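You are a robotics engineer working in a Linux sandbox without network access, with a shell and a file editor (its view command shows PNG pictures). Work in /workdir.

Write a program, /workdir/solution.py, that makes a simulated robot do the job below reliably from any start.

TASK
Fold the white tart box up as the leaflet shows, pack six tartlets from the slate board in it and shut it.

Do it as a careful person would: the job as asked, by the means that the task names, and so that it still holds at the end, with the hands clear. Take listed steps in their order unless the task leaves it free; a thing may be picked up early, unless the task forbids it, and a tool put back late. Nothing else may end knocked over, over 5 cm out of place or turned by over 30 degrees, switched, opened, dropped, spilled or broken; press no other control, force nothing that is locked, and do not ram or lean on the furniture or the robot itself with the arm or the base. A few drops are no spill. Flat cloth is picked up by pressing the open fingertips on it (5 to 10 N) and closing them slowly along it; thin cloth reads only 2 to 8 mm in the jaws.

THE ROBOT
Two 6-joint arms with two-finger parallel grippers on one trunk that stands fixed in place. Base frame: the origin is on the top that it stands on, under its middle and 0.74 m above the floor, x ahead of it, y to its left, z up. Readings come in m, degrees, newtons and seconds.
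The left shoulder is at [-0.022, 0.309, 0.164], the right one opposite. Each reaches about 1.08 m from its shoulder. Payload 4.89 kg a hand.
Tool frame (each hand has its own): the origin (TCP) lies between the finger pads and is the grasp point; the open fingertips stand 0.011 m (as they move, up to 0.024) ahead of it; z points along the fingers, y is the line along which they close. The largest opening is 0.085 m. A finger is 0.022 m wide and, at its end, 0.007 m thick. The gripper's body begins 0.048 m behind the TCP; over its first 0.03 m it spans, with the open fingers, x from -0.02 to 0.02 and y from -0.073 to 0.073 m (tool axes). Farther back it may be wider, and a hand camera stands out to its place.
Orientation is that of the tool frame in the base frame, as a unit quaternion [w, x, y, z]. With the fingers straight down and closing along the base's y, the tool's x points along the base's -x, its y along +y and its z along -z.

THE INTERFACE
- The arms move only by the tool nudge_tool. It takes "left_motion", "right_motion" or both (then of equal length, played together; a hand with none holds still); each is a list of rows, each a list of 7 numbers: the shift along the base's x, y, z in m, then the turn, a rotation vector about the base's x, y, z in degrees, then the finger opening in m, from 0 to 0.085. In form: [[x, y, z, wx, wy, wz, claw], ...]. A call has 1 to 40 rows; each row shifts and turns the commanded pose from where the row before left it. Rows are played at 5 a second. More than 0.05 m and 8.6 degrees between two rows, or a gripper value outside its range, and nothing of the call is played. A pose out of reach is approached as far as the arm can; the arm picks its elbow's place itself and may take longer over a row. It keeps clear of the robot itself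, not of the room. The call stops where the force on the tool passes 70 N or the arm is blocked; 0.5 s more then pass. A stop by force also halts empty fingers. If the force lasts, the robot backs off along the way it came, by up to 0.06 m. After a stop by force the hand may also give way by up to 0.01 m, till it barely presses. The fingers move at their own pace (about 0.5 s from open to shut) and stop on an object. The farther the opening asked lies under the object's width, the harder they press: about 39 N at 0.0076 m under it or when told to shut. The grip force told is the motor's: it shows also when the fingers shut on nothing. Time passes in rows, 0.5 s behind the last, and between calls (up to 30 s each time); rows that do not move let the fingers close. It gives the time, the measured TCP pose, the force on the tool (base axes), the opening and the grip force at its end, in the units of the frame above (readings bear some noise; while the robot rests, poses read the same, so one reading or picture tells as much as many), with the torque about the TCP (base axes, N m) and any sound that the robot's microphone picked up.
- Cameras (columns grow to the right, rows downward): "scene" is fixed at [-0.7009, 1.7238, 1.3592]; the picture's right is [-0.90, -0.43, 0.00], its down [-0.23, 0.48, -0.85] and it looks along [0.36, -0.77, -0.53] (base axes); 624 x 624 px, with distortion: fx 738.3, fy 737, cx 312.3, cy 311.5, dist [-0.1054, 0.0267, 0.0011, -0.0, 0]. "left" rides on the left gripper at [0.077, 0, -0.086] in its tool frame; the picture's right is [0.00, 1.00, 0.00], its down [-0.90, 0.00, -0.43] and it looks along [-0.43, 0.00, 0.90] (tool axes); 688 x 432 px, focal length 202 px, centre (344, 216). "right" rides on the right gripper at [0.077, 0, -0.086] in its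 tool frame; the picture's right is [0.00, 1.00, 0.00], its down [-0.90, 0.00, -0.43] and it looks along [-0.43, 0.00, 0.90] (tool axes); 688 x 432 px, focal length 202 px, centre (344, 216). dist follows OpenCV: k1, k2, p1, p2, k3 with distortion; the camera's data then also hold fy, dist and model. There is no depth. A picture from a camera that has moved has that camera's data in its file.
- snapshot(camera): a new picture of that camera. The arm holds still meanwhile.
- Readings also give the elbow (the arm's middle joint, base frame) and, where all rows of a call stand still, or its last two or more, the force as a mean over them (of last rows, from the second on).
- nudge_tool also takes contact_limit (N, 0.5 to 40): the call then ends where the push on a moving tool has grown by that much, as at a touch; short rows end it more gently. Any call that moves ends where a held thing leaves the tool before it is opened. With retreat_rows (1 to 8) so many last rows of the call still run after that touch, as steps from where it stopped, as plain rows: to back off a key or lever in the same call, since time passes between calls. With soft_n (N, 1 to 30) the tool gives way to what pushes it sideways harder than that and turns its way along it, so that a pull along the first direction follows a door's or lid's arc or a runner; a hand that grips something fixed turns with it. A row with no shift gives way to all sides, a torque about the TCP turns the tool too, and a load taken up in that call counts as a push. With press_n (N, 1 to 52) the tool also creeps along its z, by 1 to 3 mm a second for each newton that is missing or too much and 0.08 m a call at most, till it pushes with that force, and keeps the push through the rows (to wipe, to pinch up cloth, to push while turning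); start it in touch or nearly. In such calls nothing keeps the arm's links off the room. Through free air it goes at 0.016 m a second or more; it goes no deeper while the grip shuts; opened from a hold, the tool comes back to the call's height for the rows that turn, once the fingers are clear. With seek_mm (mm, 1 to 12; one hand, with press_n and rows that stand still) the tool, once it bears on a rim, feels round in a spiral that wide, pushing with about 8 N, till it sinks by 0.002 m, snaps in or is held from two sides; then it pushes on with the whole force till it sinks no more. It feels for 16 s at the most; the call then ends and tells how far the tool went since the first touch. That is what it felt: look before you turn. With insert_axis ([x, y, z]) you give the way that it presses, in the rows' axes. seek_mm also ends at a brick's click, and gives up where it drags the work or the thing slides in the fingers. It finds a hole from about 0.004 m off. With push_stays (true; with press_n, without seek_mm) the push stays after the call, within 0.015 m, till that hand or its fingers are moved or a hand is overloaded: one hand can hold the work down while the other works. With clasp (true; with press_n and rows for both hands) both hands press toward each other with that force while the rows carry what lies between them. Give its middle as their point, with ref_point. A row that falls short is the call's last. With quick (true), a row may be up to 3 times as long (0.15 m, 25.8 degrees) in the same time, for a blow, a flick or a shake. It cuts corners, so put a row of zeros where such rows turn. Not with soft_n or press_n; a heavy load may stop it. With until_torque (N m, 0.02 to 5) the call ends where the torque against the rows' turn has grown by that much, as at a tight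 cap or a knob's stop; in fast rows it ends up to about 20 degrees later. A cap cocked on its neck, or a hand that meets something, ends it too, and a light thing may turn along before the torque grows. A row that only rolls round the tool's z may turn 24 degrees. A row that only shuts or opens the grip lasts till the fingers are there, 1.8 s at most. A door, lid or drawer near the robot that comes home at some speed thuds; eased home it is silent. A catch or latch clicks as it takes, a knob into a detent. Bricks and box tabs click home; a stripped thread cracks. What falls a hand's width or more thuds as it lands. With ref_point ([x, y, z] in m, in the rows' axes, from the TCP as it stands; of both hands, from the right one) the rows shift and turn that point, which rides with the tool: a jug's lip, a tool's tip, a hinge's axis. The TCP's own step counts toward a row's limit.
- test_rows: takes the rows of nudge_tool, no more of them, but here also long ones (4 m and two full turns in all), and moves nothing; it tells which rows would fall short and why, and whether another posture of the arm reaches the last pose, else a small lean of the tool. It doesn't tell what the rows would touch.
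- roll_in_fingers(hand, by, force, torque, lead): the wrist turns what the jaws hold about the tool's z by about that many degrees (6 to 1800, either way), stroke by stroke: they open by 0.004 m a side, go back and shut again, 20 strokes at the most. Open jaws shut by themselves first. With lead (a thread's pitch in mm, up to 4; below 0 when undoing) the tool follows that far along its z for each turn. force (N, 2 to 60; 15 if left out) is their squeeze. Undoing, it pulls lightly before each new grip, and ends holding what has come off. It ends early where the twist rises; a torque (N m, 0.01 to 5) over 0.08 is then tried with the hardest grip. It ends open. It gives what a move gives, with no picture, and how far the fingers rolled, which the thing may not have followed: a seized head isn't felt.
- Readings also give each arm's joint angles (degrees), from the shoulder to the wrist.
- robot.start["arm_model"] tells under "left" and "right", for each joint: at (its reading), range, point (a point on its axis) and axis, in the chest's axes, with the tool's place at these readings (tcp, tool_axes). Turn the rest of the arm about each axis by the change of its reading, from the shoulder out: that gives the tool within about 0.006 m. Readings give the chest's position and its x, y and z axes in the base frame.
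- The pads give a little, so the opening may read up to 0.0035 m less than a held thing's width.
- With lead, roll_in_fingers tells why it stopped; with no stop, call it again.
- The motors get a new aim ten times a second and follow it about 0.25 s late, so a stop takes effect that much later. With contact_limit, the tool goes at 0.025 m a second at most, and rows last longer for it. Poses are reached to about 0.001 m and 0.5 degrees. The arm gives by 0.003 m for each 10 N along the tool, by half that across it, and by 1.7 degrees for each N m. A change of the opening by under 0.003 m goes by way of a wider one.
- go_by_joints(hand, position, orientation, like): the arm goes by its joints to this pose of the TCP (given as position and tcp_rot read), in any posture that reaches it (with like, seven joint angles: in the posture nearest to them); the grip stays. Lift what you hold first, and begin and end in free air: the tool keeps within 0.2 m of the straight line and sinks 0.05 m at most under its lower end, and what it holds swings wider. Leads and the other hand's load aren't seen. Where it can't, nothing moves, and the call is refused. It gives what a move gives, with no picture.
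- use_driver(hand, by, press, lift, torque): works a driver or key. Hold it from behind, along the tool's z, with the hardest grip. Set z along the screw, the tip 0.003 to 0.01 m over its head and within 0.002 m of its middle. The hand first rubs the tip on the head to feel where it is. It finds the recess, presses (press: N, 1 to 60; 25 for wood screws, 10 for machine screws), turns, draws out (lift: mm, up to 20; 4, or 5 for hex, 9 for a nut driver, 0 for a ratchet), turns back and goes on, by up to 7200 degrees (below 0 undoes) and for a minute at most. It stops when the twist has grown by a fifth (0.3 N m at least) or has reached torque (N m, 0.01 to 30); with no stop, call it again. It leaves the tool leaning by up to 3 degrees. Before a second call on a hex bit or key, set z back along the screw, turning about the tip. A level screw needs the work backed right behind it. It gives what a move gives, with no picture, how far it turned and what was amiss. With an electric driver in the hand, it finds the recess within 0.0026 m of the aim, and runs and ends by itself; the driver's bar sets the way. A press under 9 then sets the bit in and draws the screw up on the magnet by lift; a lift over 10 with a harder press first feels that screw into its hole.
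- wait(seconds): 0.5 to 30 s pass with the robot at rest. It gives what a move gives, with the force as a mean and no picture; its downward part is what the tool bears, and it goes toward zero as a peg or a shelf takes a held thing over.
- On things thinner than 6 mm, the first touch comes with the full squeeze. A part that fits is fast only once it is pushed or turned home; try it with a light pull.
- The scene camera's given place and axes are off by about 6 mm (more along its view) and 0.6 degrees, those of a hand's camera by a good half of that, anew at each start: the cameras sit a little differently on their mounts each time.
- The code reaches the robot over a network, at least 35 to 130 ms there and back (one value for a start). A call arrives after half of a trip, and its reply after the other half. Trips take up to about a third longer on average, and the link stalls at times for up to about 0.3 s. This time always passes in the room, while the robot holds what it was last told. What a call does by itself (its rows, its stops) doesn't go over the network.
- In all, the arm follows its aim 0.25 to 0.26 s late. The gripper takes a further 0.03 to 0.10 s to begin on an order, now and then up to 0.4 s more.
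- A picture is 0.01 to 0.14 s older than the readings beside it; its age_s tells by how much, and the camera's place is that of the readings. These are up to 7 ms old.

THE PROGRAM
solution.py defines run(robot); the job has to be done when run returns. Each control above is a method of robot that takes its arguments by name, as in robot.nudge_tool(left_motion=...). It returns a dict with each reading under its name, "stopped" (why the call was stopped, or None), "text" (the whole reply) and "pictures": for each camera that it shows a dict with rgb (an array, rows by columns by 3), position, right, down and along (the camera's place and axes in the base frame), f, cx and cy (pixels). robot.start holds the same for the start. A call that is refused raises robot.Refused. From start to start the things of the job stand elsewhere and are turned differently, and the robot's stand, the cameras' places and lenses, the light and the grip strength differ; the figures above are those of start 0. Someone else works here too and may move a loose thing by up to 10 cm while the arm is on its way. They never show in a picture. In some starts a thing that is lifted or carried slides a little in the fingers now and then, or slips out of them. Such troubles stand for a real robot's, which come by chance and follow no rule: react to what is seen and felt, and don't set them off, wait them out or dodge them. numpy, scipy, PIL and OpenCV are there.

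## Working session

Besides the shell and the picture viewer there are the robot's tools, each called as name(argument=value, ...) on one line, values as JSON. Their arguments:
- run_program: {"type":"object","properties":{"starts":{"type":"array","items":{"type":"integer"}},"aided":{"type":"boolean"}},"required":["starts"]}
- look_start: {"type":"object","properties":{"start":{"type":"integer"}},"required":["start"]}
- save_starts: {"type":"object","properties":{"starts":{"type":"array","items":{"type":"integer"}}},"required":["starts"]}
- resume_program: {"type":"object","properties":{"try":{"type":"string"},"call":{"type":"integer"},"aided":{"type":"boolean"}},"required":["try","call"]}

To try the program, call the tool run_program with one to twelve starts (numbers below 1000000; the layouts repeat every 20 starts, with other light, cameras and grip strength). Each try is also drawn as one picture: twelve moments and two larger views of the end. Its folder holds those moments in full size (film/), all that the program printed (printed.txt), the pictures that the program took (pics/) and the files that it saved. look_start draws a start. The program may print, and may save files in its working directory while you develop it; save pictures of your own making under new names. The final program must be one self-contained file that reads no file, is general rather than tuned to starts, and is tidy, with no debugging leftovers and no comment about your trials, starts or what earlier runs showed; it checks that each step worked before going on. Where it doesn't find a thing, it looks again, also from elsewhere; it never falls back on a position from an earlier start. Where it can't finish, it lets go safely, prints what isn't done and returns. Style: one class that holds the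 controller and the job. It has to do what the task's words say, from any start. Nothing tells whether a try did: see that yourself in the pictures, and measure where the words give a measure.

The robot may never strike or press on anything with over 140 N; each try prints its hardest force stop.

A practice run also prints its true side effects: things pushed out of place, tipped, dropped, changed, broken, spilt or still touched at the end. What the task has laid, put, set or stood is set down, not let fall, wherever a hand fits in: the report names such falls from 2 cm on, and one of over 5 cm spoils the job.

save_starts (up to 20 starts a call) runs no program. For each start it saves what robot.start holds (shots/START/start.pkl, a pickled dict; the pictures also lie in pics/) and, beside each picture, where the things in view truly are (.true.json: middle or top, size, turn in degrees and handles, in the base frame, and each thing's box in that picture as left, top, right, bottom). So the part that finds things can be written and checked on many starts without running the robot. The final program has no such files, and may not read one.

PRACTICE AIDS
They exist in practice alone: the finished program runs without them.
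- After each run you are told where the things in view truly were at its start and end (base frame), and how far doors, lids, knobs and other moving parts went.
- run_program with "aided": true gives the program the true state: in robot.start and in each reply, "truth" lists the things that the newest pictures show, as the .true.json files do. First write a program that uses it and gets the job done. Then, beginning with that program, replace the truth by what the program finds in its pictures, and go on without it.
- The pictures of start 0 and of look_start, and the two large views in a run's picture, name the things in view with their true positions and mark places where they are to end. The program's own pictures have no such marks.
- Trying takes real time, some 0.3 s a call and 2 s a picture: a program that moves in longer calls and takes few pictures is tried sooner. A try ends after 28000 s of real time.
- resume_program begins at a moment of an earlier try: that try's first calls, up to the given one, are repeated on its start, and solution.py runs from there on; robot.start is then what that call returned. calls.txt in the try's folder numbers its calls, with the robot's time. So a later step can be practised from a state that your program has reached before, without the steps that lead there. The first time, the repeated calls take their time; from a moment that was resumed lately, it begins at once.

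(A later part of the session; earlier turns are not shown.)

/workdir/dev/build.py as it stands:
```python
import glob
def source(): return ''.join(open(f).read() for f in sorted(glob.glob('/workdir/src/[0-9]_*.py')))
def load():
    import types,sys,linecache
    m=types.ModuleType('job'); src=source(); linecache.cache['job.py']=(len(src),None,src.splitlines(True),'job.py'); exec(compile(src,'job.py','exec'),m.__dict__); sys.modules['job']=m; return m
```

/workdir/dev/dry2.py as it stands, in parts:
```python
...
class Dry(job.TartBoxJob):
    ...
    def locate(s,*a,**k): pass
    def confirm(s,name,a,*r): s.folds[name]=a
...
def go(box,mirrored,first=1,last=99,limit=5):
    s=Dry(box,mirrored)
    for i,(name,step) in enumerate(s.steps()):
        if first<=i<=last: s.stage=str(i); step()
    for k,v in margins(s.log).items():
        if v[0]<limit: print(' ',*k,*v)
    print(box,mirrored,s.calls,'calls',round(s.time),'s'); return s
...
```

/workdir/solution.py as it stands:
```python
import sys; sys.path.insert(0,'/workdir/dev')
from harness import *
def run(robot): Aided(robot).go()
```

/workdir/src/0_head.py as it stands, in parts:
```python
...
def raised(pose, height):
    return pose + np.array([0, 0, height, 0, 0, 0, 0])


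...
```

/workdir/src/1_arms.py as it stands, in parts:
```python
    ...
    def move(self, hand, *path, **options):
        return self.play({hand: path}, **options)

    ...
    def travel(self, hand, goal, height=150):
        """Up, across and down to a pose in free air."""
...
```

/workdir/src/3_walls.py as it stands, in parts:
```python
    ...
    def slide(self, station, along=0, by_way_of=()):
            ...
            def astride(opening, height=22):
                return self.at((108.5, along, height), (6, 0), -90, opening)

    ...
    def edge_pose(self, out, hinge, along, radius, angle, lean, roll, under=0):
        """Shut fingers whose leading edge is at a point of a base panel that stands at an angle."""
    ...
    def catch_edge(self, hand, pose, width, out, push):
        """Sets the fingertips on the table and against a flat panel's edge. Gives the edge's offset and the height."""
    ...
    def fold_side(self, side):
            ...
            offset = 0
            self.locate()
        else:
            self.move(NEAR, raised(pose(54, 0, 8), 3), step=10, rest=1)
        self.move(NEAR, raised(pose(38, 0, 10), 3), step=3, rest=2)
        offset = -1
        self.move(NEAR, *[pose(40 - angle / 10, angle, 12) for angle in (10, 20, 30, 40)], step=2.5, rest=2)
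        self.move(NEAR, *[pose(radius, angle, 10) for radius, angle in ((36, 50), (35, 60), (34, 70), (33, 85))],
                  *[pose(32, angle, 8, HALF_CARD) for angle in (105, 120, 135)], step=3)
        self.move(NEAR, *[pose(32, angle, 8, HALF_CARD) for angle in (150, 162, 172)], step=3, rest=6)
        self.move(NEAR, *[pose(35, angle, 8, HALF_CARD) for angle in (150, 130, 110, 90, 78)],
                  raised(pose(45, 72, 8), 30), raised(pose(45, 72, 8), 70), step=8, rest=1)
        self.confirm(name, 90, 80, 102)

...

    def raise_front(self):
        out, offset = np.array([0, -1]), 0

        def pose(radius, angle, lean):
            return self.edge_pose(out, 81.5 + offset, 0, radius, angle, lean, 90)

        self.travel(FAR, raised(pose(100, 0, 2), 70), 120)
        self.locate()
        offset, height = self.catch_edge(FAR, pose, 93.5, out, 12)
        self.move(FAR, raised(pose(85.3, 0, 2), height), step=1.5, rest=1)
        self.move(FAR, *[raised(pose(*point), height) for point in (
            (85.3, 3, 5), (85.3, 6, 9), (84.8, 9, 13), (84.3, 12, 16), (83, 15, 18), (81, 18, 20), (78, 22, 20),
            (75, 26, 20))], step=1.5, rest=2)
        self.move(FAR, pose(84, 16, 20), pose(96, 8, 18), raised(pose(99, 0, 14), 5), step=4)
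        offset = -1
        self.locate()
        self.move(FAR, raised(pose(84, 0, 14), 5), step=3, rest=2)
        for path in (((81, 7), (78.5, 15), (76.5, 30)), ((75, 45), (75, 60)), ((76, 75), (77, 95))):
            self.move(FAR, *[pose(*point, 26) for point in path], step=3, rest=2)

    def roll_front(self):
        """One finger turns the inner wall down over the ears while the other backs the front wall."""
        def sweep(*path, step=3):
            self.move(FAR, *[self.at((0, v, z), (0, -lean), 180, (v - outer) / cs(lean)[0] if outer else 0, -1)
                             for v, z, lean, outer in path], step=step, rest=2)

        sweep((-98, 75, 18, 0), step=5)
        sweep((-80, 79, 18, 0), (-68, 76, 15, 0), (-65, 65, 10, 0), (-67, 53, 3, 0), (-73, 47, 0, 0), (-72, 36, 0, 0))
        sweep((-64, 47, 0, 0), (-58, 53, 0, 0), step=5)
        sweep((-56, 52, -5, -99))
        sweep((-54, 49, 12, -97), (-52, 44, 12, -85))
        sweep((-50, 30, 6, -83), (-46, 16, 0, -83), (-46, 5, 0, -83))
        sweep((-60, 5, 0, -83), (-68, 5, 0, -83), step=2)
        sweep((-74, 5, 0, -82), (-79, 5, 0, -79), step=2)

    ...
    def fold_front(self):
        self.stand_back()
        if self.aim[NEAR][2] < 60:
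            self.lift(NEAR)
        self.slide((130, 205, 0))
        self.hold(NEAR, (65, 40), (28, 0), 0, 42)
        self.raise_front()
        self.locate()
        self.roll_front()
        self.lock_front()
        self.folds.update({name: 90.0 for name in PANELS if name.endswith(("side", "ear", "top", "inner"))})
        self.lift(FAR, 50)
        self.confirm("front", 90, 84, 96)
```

run_program(starts=[5,9,1,19,3], aided=true)

```text
start 5: the program ran to its end; ended at 262 s after 179 calls; force stops 0; side effects: tart box right front ear is still touched; picture: runs/057_start5/film.png
truly, at the start (base frame, m): white tart box middle [0.198, -0.152, 0.002], turned -148.0 degrees; tartlet middle [0.135, 0.16, 0.021], turned 17.0 degrees; white tart box inside top [0.199, -0.153, 0.003], turned -148.0 degrees; tartlet middle [0.244, 0.183, 0.021], turned 64.0 degrees; tartlet middle [0.115, 0.27, 0.021], turned -124.0 degrees; tartlet middle [0.179, 0.227, 0.021], turned -30.0 degrees; tartlet middle [0.2, 0.117, 0.021], turned 111.0 degrees; white tart box left front ear middle [0.25, 0.008, 0.002], turned to -0.0 degrees (shut 90.0, open 0.0); white tart box left side middle [0.307, -0.083, 0.002], turned to 0.0 degrees (shut 90.0, open 0.0); white tart box left back ear middle [0.363, -0.17, 0.002], turned to 0.0 degrees (shut 90.0, open 0.0); slate board middle [0.157, 0.194, 0.006], turned -124.0 degrees; white tart box front wall middle [0.142, -0.064, 0.002], turned to -0.0 degrees (shut 90.0, open 0.0); white tart box wall top middle [0.128, -0.042, 0.002], turned to -0.0 degrees (shut 90.0, open 0.0); white tart box inner wall middle [0.115, -0.02, 0.002], turned to 0.0 degrees (shut 90.0, open 0.0); white tart box left lid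 wing middle [0.409, -0.262, 0.002], turned to 0.0 degrees (shut 90.0, open 0.0); white tart box back wall middle [0.254, -0.24, 0.002], turned to -0.0 degrees (shut 90.0, open 0.0)
truly, at the end (base frame, m): white tart box middle [0.122, -0.191, 0.002], turned 166.0 degrees; tartlet middle [0.135, 0.16, 0.021], turned 17.0 degrees; white tart box inside top [0.121, -0.193, 0.003], turned 166.0 degrees; tartlet middle [0.07, 0.204, 0.021], turned -77.0 degrees; tartlet middle [0.244, 0.183, 0.021], turned 64.0 degrees; tartlet middle [0.115, 0.27, 0.021], turned -124.0 degrees; tartlet middle [0.179, 0.227, 0.021], turned -30.0 degrees; tartlet middle [0.2, 0.117, 0.021], turned 111.0 degrees; white tart box left side middle [0.228, -0.217, 0.024], turned to 83.7 degrees (shut 90.0, open 0.0); white tart box left back ear middle [0.218, -0.317, 0.022], turned to -35.6 degrees (shut 90.0, open 0.0); white tart box left front ear middle [0.268, -0.122, 0.022], turned to -35.5 degrees (shut 90.0, open 0.0); white tart box inner wall middle [0.158, -0.04, 0.002], turned to -0.0 degrees (shut 90.0, open 0.0); white tart box wall top middle [0.152, -0.065, 0.002], turned to -0.0 degrees (shut 90.0, open 0.0); white tart box back wall middle [0.097, -0.293, 0.002], turned to -0.0 degrees (shut 90.0, open 0.0); white tart box front wall middle [0.146, -0.09, 0.002], turned to 0.2 degrees (shut 90.0, open 0.0); white tart box right front ear middle [0.014, -0.07, 0.022], turned to -61.3 degrees (shut 90.0, open 0.0)
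truly, parts that move: white tart box left front ear turns from 90 (shut) to 0 (open) degrees: -0 at the start, -75.4 to 0.1 on the way, -35.5 at the end; white tart box left side turns from 90 (shut) to 0 (open) degrees: 0 at the start, 0 to 160 on the way, 83.7 at the end; white tart box left back ear turns from 90 (shut) to 0 (open) degrees: 0 at the start, -75.4 to 0.1 on the way, -35.6 at the end; white tart box front wall turns from 90 (shut) to 0 (open) degrees: -0 at the start, -0 to 0.2 on the way, 0.2 at the end; white tart box wall top turns from 90 (shut) to 0 (open) degrees: -0 at the start, -0 to -0 on the way, -0 at the end; white tart box inner wall turns from 90 (shut) to 0 (open) degrees: 0 at the start, 0 to 0 on the way, -0 at the end; white tart box left lid wing turns from 90 (shut) to 0 (open) degrees: 0 at the start, 0 to 0.1 on the way, 0.1 at the end; white tart box back wall turns from 90 (shut) to 0 (open) degrees: -0 at the start, -0.4 to 0.1 on the way, -0 at the end
FAILED folding in the first ear RuntimeError('the box does not follow the hand') call 179 502 s real

start 9: the program ran to its end; ended at 258 s after 173 calls; force stops 0; side effects: tart box right front ear is still touched; picture: runs/057_start9/film.png
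truly, at the start (base frame, m): white tart box middle [0.058, -0.185, 0.002], turned 167.0 degrees; tartlet middle [0.137, 0.137, 0.021], turned -165.0 degrees; white tart box inside top [0.057, -0.187, 0.003], turned 167.0 degrees; tartlet middle [0.045, 0.2, 0.021], turned -24.0 degrees; tartlet middle [0.06, 0.121, 0.021], turned -71.0 degrees; tartlet middle [0.213, 0.152, 0.021], turned 101.0 degrees; tartlet middle [0.197, 0.23, 0.021], turned 148.0 degrees; tartlet middle [0.121, 0.215, 0.021], turned -118.0 degrees; white tart box left front ear middle [0.208, -0.111, 0.002], turned to -0.0 degrees (shut 90.0, open 0.0); slate board middle [0.129, 0.176, 0.006], turned 101.0 degrees
truly, at the end (base frame, m): white tart box middle [0.121, -0.192, 0.002], turned 166.0 degrees; tartlet middle [0.137, 0.137, 0.021], turned -165.0 degrees; white tart box inside top [0.121, -0.194, 0.003], turned 166.0 degrees; tartlet middle [0.045, 0.2, 0.021], turned -24.0 degrees; tartlet middle [0.06, 0.121, 0.021], turned -71.0 degrees; tartlet middle [0.213, 0.152, 0.021], turned 101.0 degrees; tartlet middle [0.197, 0.23, 0.021], turned 148.0 degrees; tartlet middle [0.121, 0.215, 0.021], turned -118.0 degrees; white tart box left side middle [0.227, -0.218, 0.024], turned to 83.7 degrees (shut 90.0, open 0.0); white tart box left back ear middle [0.218, -0.317, 0.022], turned to -36.1 degrees (shut 90.0, open 0.0); white tart box left front ear middle [0.267, -0.123, 0.022], turned to -36.0 degrees (shut 90.0, open 0.0); white tart box inner wall middle [0.158, -0.041, 0.002], turned to -0.0 degrees (shut 90.0, open 0.0); white tart box wall top middle [0.152, -0.066, 0.002], turned to -0.0 degrees (shut 90.0, open 0.0); white tart box back wall middle [0.096, -0.293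, 0.002], turned to -0.0 degrees (shut 90.0, open 0.0); white tart box front wall middle [0.146, -0.091, 0.002], turned to 0.2 degrees (shut 90.0, open 0.0); slate board middle [0.129, 0.176, 0.006], turned 101.0 degrees
truly, parts that move: white tart box left front ear turns from 90 (shut) to 0 (open) degrees: -0 at the start, -75.7 to -0 on the way, -36 at the end; white tart box left side turns from 90 (shut) to 0 (open) degrees: 0 at the start, 0 to 160.1 on the way, 83.7 at the end; white tart box left back ear turns from 90 (shut) to 0 (open) degrees: 0 at the start, -75.7 to 0 on the way, -36.1 at the end; white tart box front wall turns from 90 (shut) to 0 (open) degrees: -0 at the start, -0 to 0.2 on the way, 0.2 at the end; white tart box wall top turns from 90 (shut) to 0 (open) degrees: -0 at the start, -0 to -0 on the way, -0 at the end; white tart box inner wall turns from 90 (shut) to 0 (open) degrees: 0 at the start, 0 to 0 on the way, -0 at the end; white tart box back wall turns from 90 (shut) to 0 (open) degrees: -0 at the start, -0.3 to 0.1 on the way, -0 at the end; white tart box right front ear turns from 90 (shut) to 0 (open) degrees: -0 at the start, -77.5 to 0.2 on the way, -38.1 at the end
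FAILED folding in the first ear RuntimeError('the box does not follow the hand') call 173 527 s real

start 1: the program ran to its end; ended at 236 s after 165 calls; force stops 0; side effects: tart box left front ear is still touched; picture: runs/057_start1/film.png
truly, at the start (base frame, m): white tart box middle [0.157, 0.199, 0.002], turned -21.0 degrees; tartlet middle [0.057, -0.235, 0.021], turned -104.0 degrees; white tart box inside top [0.157, 0.201, 0.003], turned -21.0 degrees; tartlet middle [0.129, -0.264, 0.021], turned 162.0 degrees; tartlet middle [0.087, -0.16, 0.021], turned -57.0 degrees; tartlet middle [0.159, -0.19, 0.021], turned -151.0 degrees; tart box leaflet middle [0.468, 0.132, 0.133], turned -105.0 degrees; white tart box right front ear middle [0.238, 0.053, 0.002], turned to -0.0 degrees (shut 90.0, open 0.0); white tart box right side middle [0.277, 0.153, 0.002], turned to 0.0 degrees (shut 90.0, open 0.0); white tart box right back ear middle [0.314, 0.25, 0.002], turned to 0.0 degrees (shut 90.0, open 0.0)
truly, at the end (base frame, m): white tart box middle [0.122, 0.19, 0.002], turned 13.0 degrees; white tart box inside top [0.121, 0.192, 0.003], turned 13.0 degrees; tartlet middle [0.129, -0.264, 0.021], turned 162.0 degrees; tartlet middle [0.087, -0.16, 0.021], turned -57.0 degrees; tartlet middle [0.231, -0.219, 0.021], turned 115.0 degrees; tartlet middle [0.159, -0.19, 0.021], turned -151.0 degrees; white tart box right side middle [0.228, 0.214, 0.024], turned to 83.8 degrees (shut 90.0, open 0.0); white tart box right back ear middle [0.22, 0.314, 0.022], turned to -35.4 degrees (shut 90.0, open 0.0); white tart box right front ear middle [0.266, 0.119, 0.022], turned to -35.3 degrees (shut 90.0, open 0.0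); white tart box inner wall middle [0.156, 0.038, 0.002], turned to -0.0 degrees (shut 90.0, open 0.0); white tart box wall top middle [0.151, 0.063, 0.002], turned to -0.0 degrees (shut 90.0, open 0.0); white tart box back wall middle [0.098, 0.291, 0.002], turned to 0.0 degrees (shut 90.0, open 0.0); white tart box front wall middle [0.145, 0.088, 0.002], turned to 0.1 degrees (shut 90.0, open 0.0); white tart box left front ear middle [0.012, 0.07, 0.022], turned to -60.6 degrees (shut 90.0, open 0.0); white tart box right lid wing middle [0.192, 0.417, 0.002], turned to 0.1 degrees (shut 90.0, open 0.0); white tart box left side middle [0.016, 0.166, 0.024], turned to 84.4 degrees (shut 90.0, open 0.0)
truly, parts that move: white tart box right front ear turns from 90 (shut) to 0 (open) degrees: -0 at the start, -74.8 to -0 on the way, -35.3 at the end; white tart box right side turns from 90 (shut) to 0 (open) degrees: 0 at the start, 0 to 159.8 on the way, 83.8 at the end; white tart box right back ear turns from 90 (shut) to 0 (open) degrees: 0 at the start, -74.7 to 0.1 on the way, -35.4 at the end; white tart box back wall turns from 90 (shut) to 0 (open) degrees: -0 at the start, -0.2 to 0.1 on the way, 0 at the end; white tart box right lid wing turns from 90 (shut) to 0 (open) degrees: 0 at the start, 0 to 0.1 on the way, 0.1 at the end; white tart box front wall turns from 90 (shut) to 0 (open) degrees: -0 at the start, -0 to 0.1 on the way, 0.1 at the end; white tart box lid turns from 90 (shut) to 0 (open) degrees: 0 at the start, 0 to 0.1 on the way, -0 at the end; white tart box wall top turns from 90 (shut) to 0 (open) degrees: -0 at the start, -0 to -0 on the way, -0 at the end
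FAILED folding in the first ear RuntimeError('the box does not follow the hand') call 165 473 s real

start 19: the program ran to its end; ended at 228 s after 162 calls; force stops 0; side effects: tart box left front ear is still touched; picture: runs/057_start19/film.png
truly, at the start (base frame, m): white tart box middle [0.153, 0.152, 0.002], turned -4.0 degrees; tartlet middle [0.188, -0.186, 0.021], turned 144.0 degrees; white tart box inside top [0.153, 0.154, 0.003], turned -4.0 degrees; tartlet middle [0.189, -0.106, 0.021], turned 97.0 degrees; tartlet middle [0.11, -0.185, 0.021], turned 50.0 degrees; tartlet middle [0.032, -0.183, 0.021], turned -44.0 degrees; tartlet middle [0.112, -0.105, 0.021], turned 3.0 degrees; tartlet middle [0.034, -0.103, 0.021], turned -91.0 degrees; tart box leaflet middle [0.415, 0.105, 0.133], turned -92.0 degrees; white tart box right front ear middle [0.275, 0.038, 0.002], turned to -0.0 degrees (shut 90.0, open 0.0)
truly, at the end (base frame, m): white tart box middle [0.123, 0.19, 0.002], turned 14.0 degrees; tartlet middle [0.188, -0.186, 0.021], turned 144.0 degrees; white tart box inside top [0.122, 0.192, 0.003], turned 14.0 degrees; tartlet middle [0.189, -0.106, 0.021], turned 97.0 degrees; tartlet middle [0.112, -0.105, 0.021], turned 3.0 degrees; tartlet middle [0.034, -0.103, 0.021], turned -91.0 degrees; white tart box right side middle [0.228, 0.216, 0.024], turned to 83.7 degrees (shut 90.0, open 0.0); white tart box right back ear middle [0.219, 0.316, 0.022], turned to -35.7 degrees (shut 90.0, open 0.0); white tart box right front ear middle [0.269, 0.122, 0.022], turned to -35.6 degrees (shut 90.0, open 0.0); white tart box inner wall middle [0.16, 0.039, 0.002], turned to -0.0 degrees (shut 90.0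, open 0.0); white tart box wall top middle [0.154, 0.064, 0.002], turned to -0.0 degrees (shut 90.0, open 0.0); white tart box back wall middle [0.098, 0.291, 0.002], turned to -0.0 degrees (shut 90.0, open 0.0); white tart box front wall middle [0.148, 0.089, 0.002], turned to 0.1 degrees (shut 90.0, open 0.0); slate board middle [0.111, -0.145, 0.006], turned -91.0 degrees; tart box leaflet middle [0.415, 0.105, 0.133], turned -92.0 degrees; white tart box left front ear middle [0.014, 0.07, 0.022], turned to -63.6 degrees (shut 90.0, open 0.0)
truly, parts that move: white tart box right front ear turns from 90 (shut) to 0 (open) degrees: -0 at the start, -75.5 to -0 on the way, -35.6 at the end; white tart box right side turns from 90 (shut) to 0 (open) degrees: 0 at the start, 0 to 160 on the way, 83.7 at the end; white tart box right back ear turns from 90 (shut) to 0 (open) degrees: 0 at the start, -75.4 to 0.1 on the way, -35.7 at the end; white tart box back wall turns from 90 (shut) to 0 (open) degrees: -0 at the start, -0.2 to 0.1 on the way, -0 at the end; white tart box right lid wing turns from 90 (shut) to 0 (open) degrees: 0 at the start, 0 to 0.1 on the way, 0.1 at the end; white tart box front wall turns from 90 (shut) to 0 (open) degrees: -0 at the start, -0 to 0.1 on the way, 0.1 at the end; white tart box wall top turns from 90 (shut) to 0 (open) degrees: -0 at the start, -0 to -0 on the way, -0 at the end; white tart box inner wall turns from 90 (shut) to 0 (open) degrees: 0 at the start, 0 to 0 on the way, -0 at the end
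FAILED folding in the first ear RuntimeError('the box does not follow the hand') call 162 454 s real

start 3: the program ran to its end; ended at 244 s after 171 calls; force stops 0; side effects: tart box left front ear is still touched; picture: runs/057_start3/film.png
truly, at the start (base frame, m): white tart box middle [0.054, 0.173, 0.002], turned 10.0 degrees; tartlet middle [0.081, -0.132, 0.021], turned 16.0 degrees; white tart box inside top [0.054, 0.175, 0.003], turned 10.0 degrees; tartlet middle [0.157, -0.116, 0.021], turned 110.0 degrees; tartlet middle [0.174, -0.194, 0.021], turned 157.0 degrees; tartlet middle [0.098, -0.211, 0.021], turned 63.0 degrees; tartlet middle [0.022, -0.227, 0.021], turned -31.0 degrees; tartlet middle [0.005, -0.149, 0.021], turned -78.0 degrees; tart box leaflet middle [0.38, 0.124, 0.133], turned -96.0 degrees; white tart box right front ear middle [0.2, 0.089, 0.002], turned to -0.0 degrees (shut 90.0, open 0.0)
truly, at the end (base frame, m): white tart box middle [0.12, 0.191, 0.002], turned 13.0 degrees; tartlet middle [0.081, -0.132, 0.021], turned 16.0 degrees; white tart box inside top [0.12, 0.192, 0.003], turned 13.0 degrees; tartlet middle [0.157, -0.116, 0.021], turned 110.0 degrees; tartlet middle [0.174, -0.194, 0.021], turned 157.0 degrees; tartlet middle [0.005, -0.149, 0.021], turned -78.0 degrees; white tart box right side middle [0.226, 0.216, 0.024], turned to 83.6 degrees (shut 90.0, open 0.0); white tart box right back ear middle [0.219, 0.315, 0.022], turned to -37.1 degrees (shut 90.0, open 0.0); white tart box right front ear middle [0.26, 0.116, 0.023], turned to -20.4 degrees (shut 90.0, open 0.0); white tart box inner wall middle [0.156, 0.039, 0.002], turned to 0.0 degrees (shut 90.0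, open 0.0); tart box leaflet middle [0.381, 0.124, 0.133], turned -96.0 degrees; white tart box wall top middle [0.15, 0.064, 0.002], turned to 0.0 degrees (shut 90.0, open 0.0); white tart box back wall middle [0.096, 0.292, 0.002], turned to 0.1 degrees (shut 90.0, open 0.0); white tart box front wall middle [0.144, 0.089, 0.002], turned to -0.2 degrees (shut 90.0, open 0.0); white tart box left front ear middle [0.011, 0.07, 0.022], turned to -60.7 degrees (shut 90.0, open 0.0); slate board middle [0.09, -0.172, 0.006], turned -78.0 degrees
truly, parts that move: white tart box right front ear turns from 90 (shut) to 0 (open) degrees: -0 at the start, -76.3 to -0 on the way, -20.4 at the end; white tart box right side turns from 90 (shut) to 0 (open) degrees: 0 at the start, 0 to 160.3 on the way, 83.6 at the end; white tart box right back ear turns from 90 (shut) to 0 (open) degrees: 0 at the start, -76.3 to 0 on the way, -37.1 at the end; white tart box front wall turns from 90 (shut) to 0 (open) degrees: -0 at the start, -0.4 to 0.4 on the way, -0.2 at the end; white tart box right lid wing turns from 90 (shut) to 0 (open) degrees: 0 at the start, 0 to 0.1 on the way, 0.1 at the end; white tart box wall top turns from 90 (shut) to 0 (open) degrees: -0 at the start, -0 to -0 on the way, 0 at the end; white tart box inner wall turns from 90 (shut) to 0 (open) degrees: 0 at the start, 0 to 0 on the way, 0 at the end; white tart box back wall turns from 90 (shut) to 0 (open) degrees: -0 at the start, -0.6 to 0.1 on the way, 0.1 at the end
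FAILED folding in the first ear RuntimeError('the box does not follow the hand') call 171 512 s real
```

```bash
cd /workdir; grep -h ":top \|:free " runs/02[0-8]_start13/printed.txt | cut -c1-130 | tail -14; grep -h "fold_side:\|SETTLE" runs/057_start1/calls.log | cut -c1-150; grep -h "hold<" runs/057_start*/calls.log | cut -c1-90; grep -h "SETTLE" runs/057_start*/calls.log | wc -l
```

```text
58:top [-89.7, -23.1, 20.6] F[-4.5, 0.5, 5.9] w0.0 LS=141 LF=-13 LB=-46 [108.6, 196.1, -8.9] 
59:free [-135.0, -23.3, 71.2] F[-0.6, -0.1, -0.6] w0.0 LS=96 LF=-1 LB=-25 [108.4, 196.4, -8.9] 
29:top [94.7, 10.0, 21.3] F[2.5, -0.0, 7.7] w0.0 RS=137 FW=0 WT=-0 IW=-0 RB=-4 RF=-4 LF=0 BW=0 LS=0 RW=0 [104.0, 196.8, -8.6] 
30:free [137.9, 10.6, 69.2] F[-0.8, -0.3, 0.6] w0.0 FW=0 WT=-0 RS=79 IW=-0 RF=-1 RB=-1 LF=0 LS=0 BW=0 [104.0, 197.0, -8.6] 
63:top [-100.1, -22.1, 20.2] F[-0.1, -0.0, 0.1] w0.0 LS=8 FW=0 WT=-0 LF=0 RF=-1 IW=-0 RS=79 LB=0 BW=0 RB=-1 [107.0, 198.0, -8.6] 
64:free [-144.7, -21.6, 70.0] F[0.1, -1.1, -0.5] w0.0 FW=0 WT=-0 LS=8 RF=-1 IW=-0 RS=79 LF=0 LB=0 BW=0 RB=-1 [107.0, 198.0, -8.6] 
20:top [92.9, 9.9, 22.7] F[2.3, 1.2, 5.9] w0.0 RS=136 RF=-3 RB=-3 [103.2, 196.4, -8.4] 
21:free [136.6, 10.2, 71.1] F[0.5, 0.9, -0.1] w0.0 RS=79 RF=-1 RB=-1 [103.2, 196.6, -8.4] 
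52:top [-92.3, -21.2, 21.3] F[-4.6, 0.8, 5.6] w0.0 LS=137 LF=-6 LB=-6 [109.2, 196.6, -0.8] 
53:free [-137.6, -20.6, 71.2] F[0.1, 0.3, -0.9] w0.0 LS=80 LF=-1 LB=-1 [109.2, 196.6, -0.8] 
34:top [-91.5, 16.0, 21.5] F[-0.2, -0.1, -0.1] w0.1 LS=13 LF=0 LB=0 [134.2, 174.0, 15.2] 
35:free [-135.1, 16.5, 72.1] F[0.5, -0.0, 0.2] w0.1 LS=13 LF=0 LB=0 [134.2, 174.0, 15.2] 
35:top [-89.3, 13.2, 21.8] F[-2.8, 0.1, 5.7] w0.0 LS=135 LF=-1 LB=-1 [133.8, 175.2, 14.4] 
36:free [-133.9, 14.4, 71.5] F[0.7, 0.4, -0.4] w0.0 LS=72 LF=-1 LB=-1 [133.4, 175.2, 14.4] 
46 travel<fold_side:256  n[168,16,97] F[0,0,0] w0.1  
47 travel<fold_side:260  n[170,16,73] F[0,0,0] w0.1  
53 hold<fold_side:282  f[-1,-58,7] F[0,-6,30] w0.0  
56 catch_edge<fold_side:351  n[170,17,7] F[0,1,0] w0.1  
58 catch_edge<fold_side:355  n[169,17,0] F[0,0,3] w0.1  
59 catch_edge<fold_side:361  n[162,17,0] F[3,0,2] w0.1  
60 catch_edge<fold_side:361  n[162,17,1] F[12,0,0] w0.1 miss5  
61 fold_side:383  n[149,19,27] F[16,4,7] w0.1 miss6 RS=40 box[106.2, 200.0, -23.3] 
62 fold_side:385  n[169,17,3] F[0,0,0] w0.1 RS=17 
65 fold_side:390  n[158,16,4] F[8,0,1] w0.1 RS=19 
66 fold_side:392  n[145,17,23] F[7,-1,1] w0.1 RS=50 
67 fold_side:393  n[97,17,24] F[4,-1,3] w0.1 RS=132 
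68 fold_side:395  n[88,17,12] F[7,3,20] w0.1 miss6 RS=160 RB=-75 RF=-75 
69 fold_side:396  n[129,17,111] F[-1,0,0] w0.1 RS=84 RF=-36 RB=-36 
81 slide<fold_side:324  n[109,10,22] F[1,-1,0] w34.0  
83 slide<fold_side:331  n[108,10,22] F[0,0,0] w3.0 box[105.1, 196.0, 0.0] 
91 travel<fold_side:256  n[-167,-22,96] F[0,0,0] w0.1  
92 travel<fold_side:260  n[-168,-22,70] F[0,1,0] w0.1  
99 hold<fold_side:282  f[21,-58,8] F[-3,-5,30] w0.0  
102 catch_edge<fold_side:351  n[-170,-21,6] F[0,-1,0] w0.1  
104 catch_edge<fold_side:355  n[-170,-23,0] F[1,1,3] w0.1  
105 catch_edge<fold_side:361  n[-162,-22,0] F[-6,2,7] w0.1  
106 catch_edge<fold_side:361  n[-162,-22,0] F[-14,1,7] w0.1  
107 catch_edge<fold_side:361  n[-162,-22,0] F[-9,0,6] w0.1  
108 fold_side:383  n[-150,-21,25] F[-15,4,5] w0.1 miss5 LS=37 box[107.8, 197.0, -0.6] 
109 fold_side:385  n[-169,-21,3] F[0,0,1] w0.1 LS=15 
112 fold_side:390  n[-159,-22,4] F[-18,1,4] w0.1  
113 fold_side:392  n[-145,-22,22] F[-7,-1,2] w0.1 LS=49 
114 fold_side:393  n[-95,-22,24] F[-4,-2,2] w0.1 LS=134 
115 fold_side:395  n[-86,-22,12] F[-6,5,22] w0.1 miss6 LS=161 LF=-78 LB=-78 
116 fold_side:396  n[-131,-21,113] F[0,0,1] w0.1 LS=86 LF=-38 LB=-38 
53 hold<fold_side:282  f[-1,-58,7] F[0,-6,30] w0.0  
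99 hold<fold_side:282  f[21,-58,8] F[-3,-5,30] w0.0  
53 hold<fold_side:282  f[0,-57,8] F[-2,-5,30] w0.0  
98 hold<fold_side:282  f[20,-58,8] F[-3,-5,30] w0.0  
63 hold<fold_side:282  f[0,-58,7] F[-5,-4,30] w0.2  
107 hold<fold_side:282  f[21,-57,8] F[-2,-3,29] w0.2  
63 hold<fold_side:282  f[0,-58,8] F[1,-6,30] w0.0  
109 hold<fold_side:282  f[20,-58,7] F[-4,-5,30] w0.0  
63 hold<fold_side:282  f[0,-58,8] F[-6,-3,30] w0.0  
109 hold<fold_side:282  f[20,-58,8] F[-4,-5,30] w0.0  
0
```

```bash
cd /workdir; grep -l ":top " runs/02[0-8]_start13/printed.txt; for r in 024 025 026 027; do echo "-- $r"; grep -h -B3 -A1 ":top " runs/${r}_start13/printed.txt | cut -c1-110 | head -12; done; sed -n 17,23p runs/026_start13/calls.txt;  sed -n 33,38p runs/027_start13/calls.txt; sed -n 37,48p dev/ops.py | cut -c1-260
```

```text
runs/020_start13/printed.txt
runs/022_start13/printed.txt
runs/023_start13/printed.txt
runs/025_start13/printed.txt
runs/027_start13/printed.txt
-- 024
-- 025
30:pass1 off0.5 [-149.0, 17.0, 24.2] F[-14.9, 4.1, 4.5] w0.1 LS=34 LF=0 LB=0 [134.2, 173.8, 15.2] 
31:back [-166.7, 16.3, 2.3] F[-0.3, 0.2, -0.3] w0.1 LS=13 LF=0 LB=0 [134.2, 173.8, 15.2] 
32:40 [-145.1, 16.8, 23.9] F[0.0, -0.2, -0.1] w0.1 LS=13 LF=0 LB=0 [134.2, 173.8, 15.2] 
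34:top [-91.5, 16.0, 21.5] F[-0.2, -0.1, -0.1] w0.1 LS=13 LF=0 LB=0 [134.2, 174.0, 15.2] 
35:free [-135.1, 16.5, 72.1] F[0.5, -0.0, 0.2] w0.1 LS=13 LF=0 LB=0 [134.2, 174.0, 15.2] 
-- 026
-- 027
32:back [-166.5, 13.6, 3.2] F[-0.0, 0.2, 0.4] w0.0 LS=14 LF=0 LB=0 [130.6, 174.6, 15.4] 
33:under [-155.2, 13.8, 2.4] F[-2.2, 0.1, 2.8] w0.0 LS=14 LF=0 LB=0 [130.6, 174.6, 15.4] 
34:40 [-145.1, 14.2, 22.6] F[-9.9, -0.2, -3.0] w0.0 LS=43 LF=-4 LB=0 [130.6, 174.6, 15.4] 
35:top [-89.3, 13.2, 21.8] F[-2.8, 0.1, 5.7] w0.0 LS=135 LF=-1 LB=-1 [133.8, 175.2, 14.4] 
36:free [-133.9, 14.4, 71.5] F[0.7, 0.4, -0.4] w0.0 LS=72 LF=-1 LB=-1 [133.4, 175.2, 14.4] 
17 32.3 s nudge_tool
18 33.1 s nudge_tool
19 38.6 s nudge_tool
20 39.4 s nudge_tool
21 41.2 s nudge_tool
22 42.5 s nudge_tool
23 43.5 s nudge_tool
33 60.6 s nudge_tool
34 61.8 s nudge_tool
35 62.8 s nudge_tool
36 64.7 s nudge_tool
37 67.0 s nudge_tool
38 68.5 s nudge_tool
    def fold_side(s,sg,top=140):
        out=np.array((sg,0)); v=10 if sg>0 else -22; roll=0 if sg>0 else -180; k='RS RF RB' if sg>0 else 'LS LF LB'
        off=0
        def P(r,deg,lam,dz=0,under=0): return s.edge(arc(out,106.5+off,v,r,deg,under)+[0,0,dz],out,(sg*lam,0),roll)
        off,dz=s.catch_edge(NEAR,P,45.2,out,k); r=37.8
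        s.move(NEAR,P(r,0,2,dz),step=2)
        s.move(NEAR,*[P(r,d,min(15,2+d*0.6),dz) for d in(8,14,20,26,32,38,44)],step=2,rest=2); s.tell(f'pass1 off{off:.1f}',NEAR,0,k)
        s.move(NEAR,P(46,20,10,-2),P(50,0,8,3),step=4); s.tell('back',NEAR,0,k)
        s.move(NEAR,P(38,0,10,3),step=3,rest=2); s.tell('under',NEAR,0,k); off-=2
        s.move(NEAR,*[P(rr,d,12) for rr,d in((39,10),(38,20),(37,30),(36,40))],step=2.5,rest=2); s.tell('40',NEAR,0,k)
        s.move(NEAR,*[P(rr,d,10) for rr,d in((36,50),(35,60),(34,70),(33,85))],*[P(33,d,6,0,1.5) for d in(105,120,132)],P(33,top,4,0,0),step=3,rest=6); s.tell('top',NEAR,0,k)
        s.move(NEAR,*[P(36,d,8,0,1.5) for d in(130,110,90,75)],P(45,70,8,30),step=6); s.tell('free',NEAR,0,k)
```

```bash
cd /workdir; cat runs/023_start13/solution.py | cut -c1-220 | head -30; grep -h -B2 -A1 ":top " runs/023_start13/printed.txt | cut -c1-110; sed -n 18,23p runs/023_start13/calls.txt | tr '\n' ';'; echo; grep -n -i "creep\|dwell\|wait(" runs/0[01]*_start*/solution.py | cut -c1-200 | head
```

```text
import sys; sys.path.insert(0,'/workdir/dev')
from ops import *
def run(robot):
    s=J(robot); s.restore('020_start13/state_placed.pkl')
    s.hold(FAR,(0,-52),(8,-25),90,35); s.sense()
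    s.fold_side(1); s.lift(FAR); s.sense()
    s.slide(NEAR,(106,195,0),(110,10,22),(10,0),-90); s.sense(); s.mark('right')
    s.hold(FAR,(20,-52),(18,-20),45,35); s.sense()
    s.fold_side(-1); s.mark('sides'); savelog()
17:back [168.0, 10.3, 2.3] F[0.3, -0.9, -0.7] w0.0 RS=15 RF=0 RB=0 [103.0, 196.4, -8.4] 
18:40 [148.2, 10.3, 25.2] F[7.9, -1.4, 0.7] w0.0 RS=42 RF=0 RB=0 [103.0, 196.4, -8.4] 
20:top [92.9, 9.9, 22.7] F[2.3, 1.2, 5.9] w0.0 RS=136 RF=-3 RB=-3 [103.2, 196.4, -8.4] 
21:free [136.6, 10.2, 71.1] F[0.5, 0.9, -0.1] w0.0 RS=79 RF=-1 RB=-1 [103.2, 196.6, -8.4] 
--
49:back [-167.8, -21.1, 1.7] F[0.6, -0.8, -0.4] w0.0 LS=15 LF=0 LB=0 [108.8, 196.4, -0.8] 
50:40 [-149.9, -21.2, 23.6] F[-12.6, 1.7, 3.7] w0.0 LS=37 LF=0 LB=0 [108.8, 196.4, -0.8] 
52:top [-92.3, -21.2, 21.3] F[-4.6, 0.8, 5.6] w0.0 LS=137 LF=-6 LB=-6 [109.2, 196.6, -0.8] 
53:free [-137.6, -20.6, 71.2] F[0.1, 0.3, -0.9] w0.0 LS=80 LF=-1 LB=-1 [109.2, 196.6, -0.8] 
18 33.1 s nudge_tool;19 38.6 s nudge_tool;20 39.4 s nudge_tool;21 41.2 s nudge_tool;22 42.5 s nudge_tool;23 43.5 s nudge_tool;
runs/004_start11/solution.py:17:        d.last=robot.wait(seconds=0.5); say(d,'  wait','right')
runs/007_start11/solution.py:32:        d.last=robot.wait(seconds=5); tell('wait')
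runs/007_start11/solution.py:33:    d.last=robot.wait(seconds=30); tell('wait')
runs/008_start11/solution.py:34:        d.last=robot.wait(seconds=5); tell('wait')
runs/008_start11/solution.py:35:    d.last=robot.wait(seconds=30); tell('wait')
runs/013_start11/solution.py:16:        if secs: d.last=robot.wait(seconds=secs); d.tell(f'  held {secs}','left',0,K)
runs/013_start11/solution.py:19:    d.last=robot.wait(seconds=30); d.tell(f'  later','left',0,K)
```

```bash
cd /workdir; cut -c1-120 runs/013_start11/printed.txt | head -24; sed -n 10,20p runs/013_start11/solution.py | cut -c1-200
```

```text
2:push 120 [100.2  27.1  30.2] F [ 3.4 -0.8  0.6] w 0.0004 RS=114 [0.186, 0.134, 0.002] 9.0 0 
3:  release [150.5  26.9  24.7] F [ 0.3 -0.1 -0.2] w 0.0004 RS=63 [0.186, 0.134, 0.002] 9.0 0 
4:push 120 [99.5 26.3 28.7] F [ 3.6 -0.2 -0.2] w 0.0004 RS=116 [0.186, 0.134, 0.002] 9.0 0 
5:  release [150.7  26.2  25. ] F [ 0.3 -0.  -0.3] w 0.0004 RS=65 [0.186, 0.134, 0.002] 9.0 0 
6:push 120 [99.6 26.1 29.7] F [ 3.1 -0.9  0.5] w 0.0004 RS=116 [0.186, 0.135, 0.002] 9.0 0 
6:  held 10 [99.5 26.3 29.8] F [ 3.  -0.9  0.6] w 0.0004 RS=116 [0.186, 0.135, 0.002] 9.0 0 
7:  release [152.1  25.1  24.2] F [ 0.5 -0.   0. ] w 0.0004 RS=68 [0.186, 0.135, 0.002] 9.0 0 
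8:push 120 [99.  26.6 29.9] F [3.2 1.1 0.3] w 0.0004 RS=116 [0.186, 0.135, 0.002] 9.0 0 
8:  held 30 [98.9 26.5 30.1] F [2.9 0.9 0.4] w 0.0004 RS=116 [0.186, 0.135, 0.002] 9.0 0 
9:  release [148.4  26.1  25.7] F [ 0.2  0.3 -0.2] w 0.0004 RS=68 [0.186, 0.135, 0.002] 9.0 0 
10:push 140 [91.8 28.  23.7] F [ 4.9 -0.5  1.1] w 0.0004 RS=133 [0.186, 0.135, 0.002] 10.0 0 
11:  release [150.3  28.3  24.7] F [ 0.3 -0.1  0.1] w 0.0004 RS=73 [0.186, 0.135, 0.002] 10.0 0 
12:push 160 [86.9 27.4 19.5] F [ 5.2 -2.3 20.4] w 0.0004 RS=144 [0.186, 0.135, 0.001] 10.0 0 
13:  release [147.4  28.2  25.9] F [ 0.5 -0.1  0.4] w 0.0004 RS=79 [0.186, 0.135, 0.002] 10.0 0 
14:push 170 [84.6 28.  17.5] F [ 7.8 -0.9 26. ] w 0.0004 RS=150 [0.186, 0.135, 0.001] 10.0 0 
15:  release [148.9  31.3  25.6] F [0.  0.3 0.2] w 0.0004 RS=84 [0.186, 0.135, 0.002] 10.0 0 
16:push 180 [83.1 28.7 12.8] F [ 0.1 -1.5 36.9] w 0.0004 RS=161 [0.186, 0.135, 0.001] 10.0 0 
17:  release [149.3  28.2  25.2] F [ 0.7 -0.2 -0.3] w 0.0004 RS=90 [0.186, 0.135, 0.002] 10.0 0 
17:  later [149.3  28.2  25.2] F [-0. -0.  0.] w 0.0004 RS=90 [0.186, 0.135, 0.002] 10.0 0 
        t=np.radians(a); r=32
        # leading lower corner of the shut fingers
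        return P(106.5+r*np.cos(t)+1.5*np.sin(t)+7,1.5+r*np.sin(t)-1.5*np.cos(t)-1.5)
    d.move('left',[P(150,70),P(150,25)])
    def fold(a,secs=0):
        d.move('left',[arc(x) for x in range(60,a+1,10)]+[STILL]); d.tell(f'push {a}','left',0,K)
        if secs: d.last=robot.wait(seconds=secs); d.tell(f'  held {secs}','left',0,K)
        d.move('left',[arc(x) for x in range(a,59,-20)]+[P(150,25),STILL]); d.tell(f'  release','left',0,K)
    fold(120); fold(120); fold(120,10); fold(120,30); fold(140); fold(160); fold(170); fold(180)
    d.last=robot.wait(seconds=30); d.tell(f'  later','left',0,K)
    d.move('left',[P(150,70)])
```

```bash
cd /workdir; cat > dev/ed.py <<'E'
def sub(f,a,b):
    f='/workdir/'+f; t=open(f).read(); assert t.count(a)==1,(f,a,t.count(a)); open(f,'w').write(t.replace(a,b))
def func(f,name,text):
    """replace a method (with its decorators) by text"""
    import re
    f='/workdir/'+f; t=open(f).read(); m=re.search(r'(    @\w+\n)*    def '+name+r'\(.*?\n(?=\n    (def |@|# -----)|\n*\Z|\n\n\S)',t,re.S); assert m,name
    open(f,'w').write(t[:m.start()]+text.lstrip('\n')+t[m.end():])
E
python - <<'E'
import sys; sys.path.insert(0,'/workdir/dev')
from ed import *
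f='src/3_walls.py'
sub(f,'''for angle in (105, 120, 135)], step=3)
        self.move(NEAR, *[pose(32, angle, 8, HALF_CARD) for angle in (150, 162, 172)], step=3, rest=6)
        self.move(NEAR, *[pose(35, angle, 8, HALF_CARD) for angle in (150, 130, 110, 90, 78)],
                  raised(pose(45, 72, 8), 30), raised(pose(45, 72, 8), 70), step=8, rest=1)
        self.confirm(name, 90, 80, 102)''','''for angle in (105, 120, 135, 147)], step=3)
        self.move(NEAR, rest=35)
        self.move(NEAR, *[pose(35, angle, 8, HALF_CARD) for angle in (130, 110, 90, 75)],
                  raised(pose(45, 70, 8), 30), raised(pose(45, 70, 8), 70), step=8, rest=1)
        self.confirm(name, 81, 72, 100)''')
sub(f,"self.at((108.5, along, height), (6, 0), -90, opening)","self.at((109.5, along, height), (8, 0), -90, opening)")
func(f,'raise_front','''
    def raise_front(self):
        """Creases the front wall's roll while it lies flat, then swings the wall up from under that roll."""
        out, offset = np.array([0, -1]), 0

        def pose(radius, angle, lean):
            return self.edge_pose(out, 81.5 + offset, 0, radius, angle, lean, 90)

        self.travel(FAR, raised(pose(100, 0, 2), 70), 120)
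        self.locate()
        offset, height = self.catch_edge(FAR, pose, 93.5, out, 12)
        self.move(FAR, raised(pose(85.3, 0, 2), height), step=1.5, rest=1)
        self.move(FAR, *[raised(pose(*point), height) for point in (
            (85.3, 3, 5), (85.3, 6, 9), (84.8, 9, 13), (84.3, 12, 16), (83, 15, 18), (81, 18, 20), (78, 22, 20),
            (75, 26, 20))], step=1.5)
        self.move(FAR, pose(66, 28.5, 20), pose(58.5, 31.5, 20), step=2, rest=4)
        self.move(FAR, pose(84, 18, 22), pose(96, 8, 26), step=5)
        offset = 0
        self.locate()
        for path in (((82, 7), (76, 11), (71, 18), (67, 30)), ((65, 45), (64, 60)), ((64, 75), (64, 90))):
            self.move(FAR, *[pose(*point, 26) for point in path], step=3, rest=2)
''')
sub(f,'''        sweep((-98, 75, 18, 0), step=5)
        sweep((-80, 79, 18, 0), (-68, 76, 15, 0), (-65, 65, 10, 0), (-67, 53, 3, 0), (-73, 47, 0, 0), (-72, 36, 0, 0))
        sweep((-64, 47, 0, 0), (-58, 53, 0, 0), step=5)
''','''        sweep((-92, 63, 15, 0), step=5)
        sweep((-76, 64, 12, 0), (-66, 59, 6, 0))
        sweep((-62, 52, 0, 0), (-62, 43, 0, 0))
        sweep((-58, 53, 0, 0), step=5)
''')
sub(f,'''        self.raise_front()
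        self.locate()
''','''        self.raise_front()
''')
E
python - <<'E'
import sys; sys.path.insert(0,'/workdir/dev')
from dry2 import *
go((66,167,-11),False,1,9,limit=5)
E
```

```text
  3: near leaf -3 [275, 172, 27, 8, -2, -11, 0]
(66, 167, -11) False 148 calls 367 s
```

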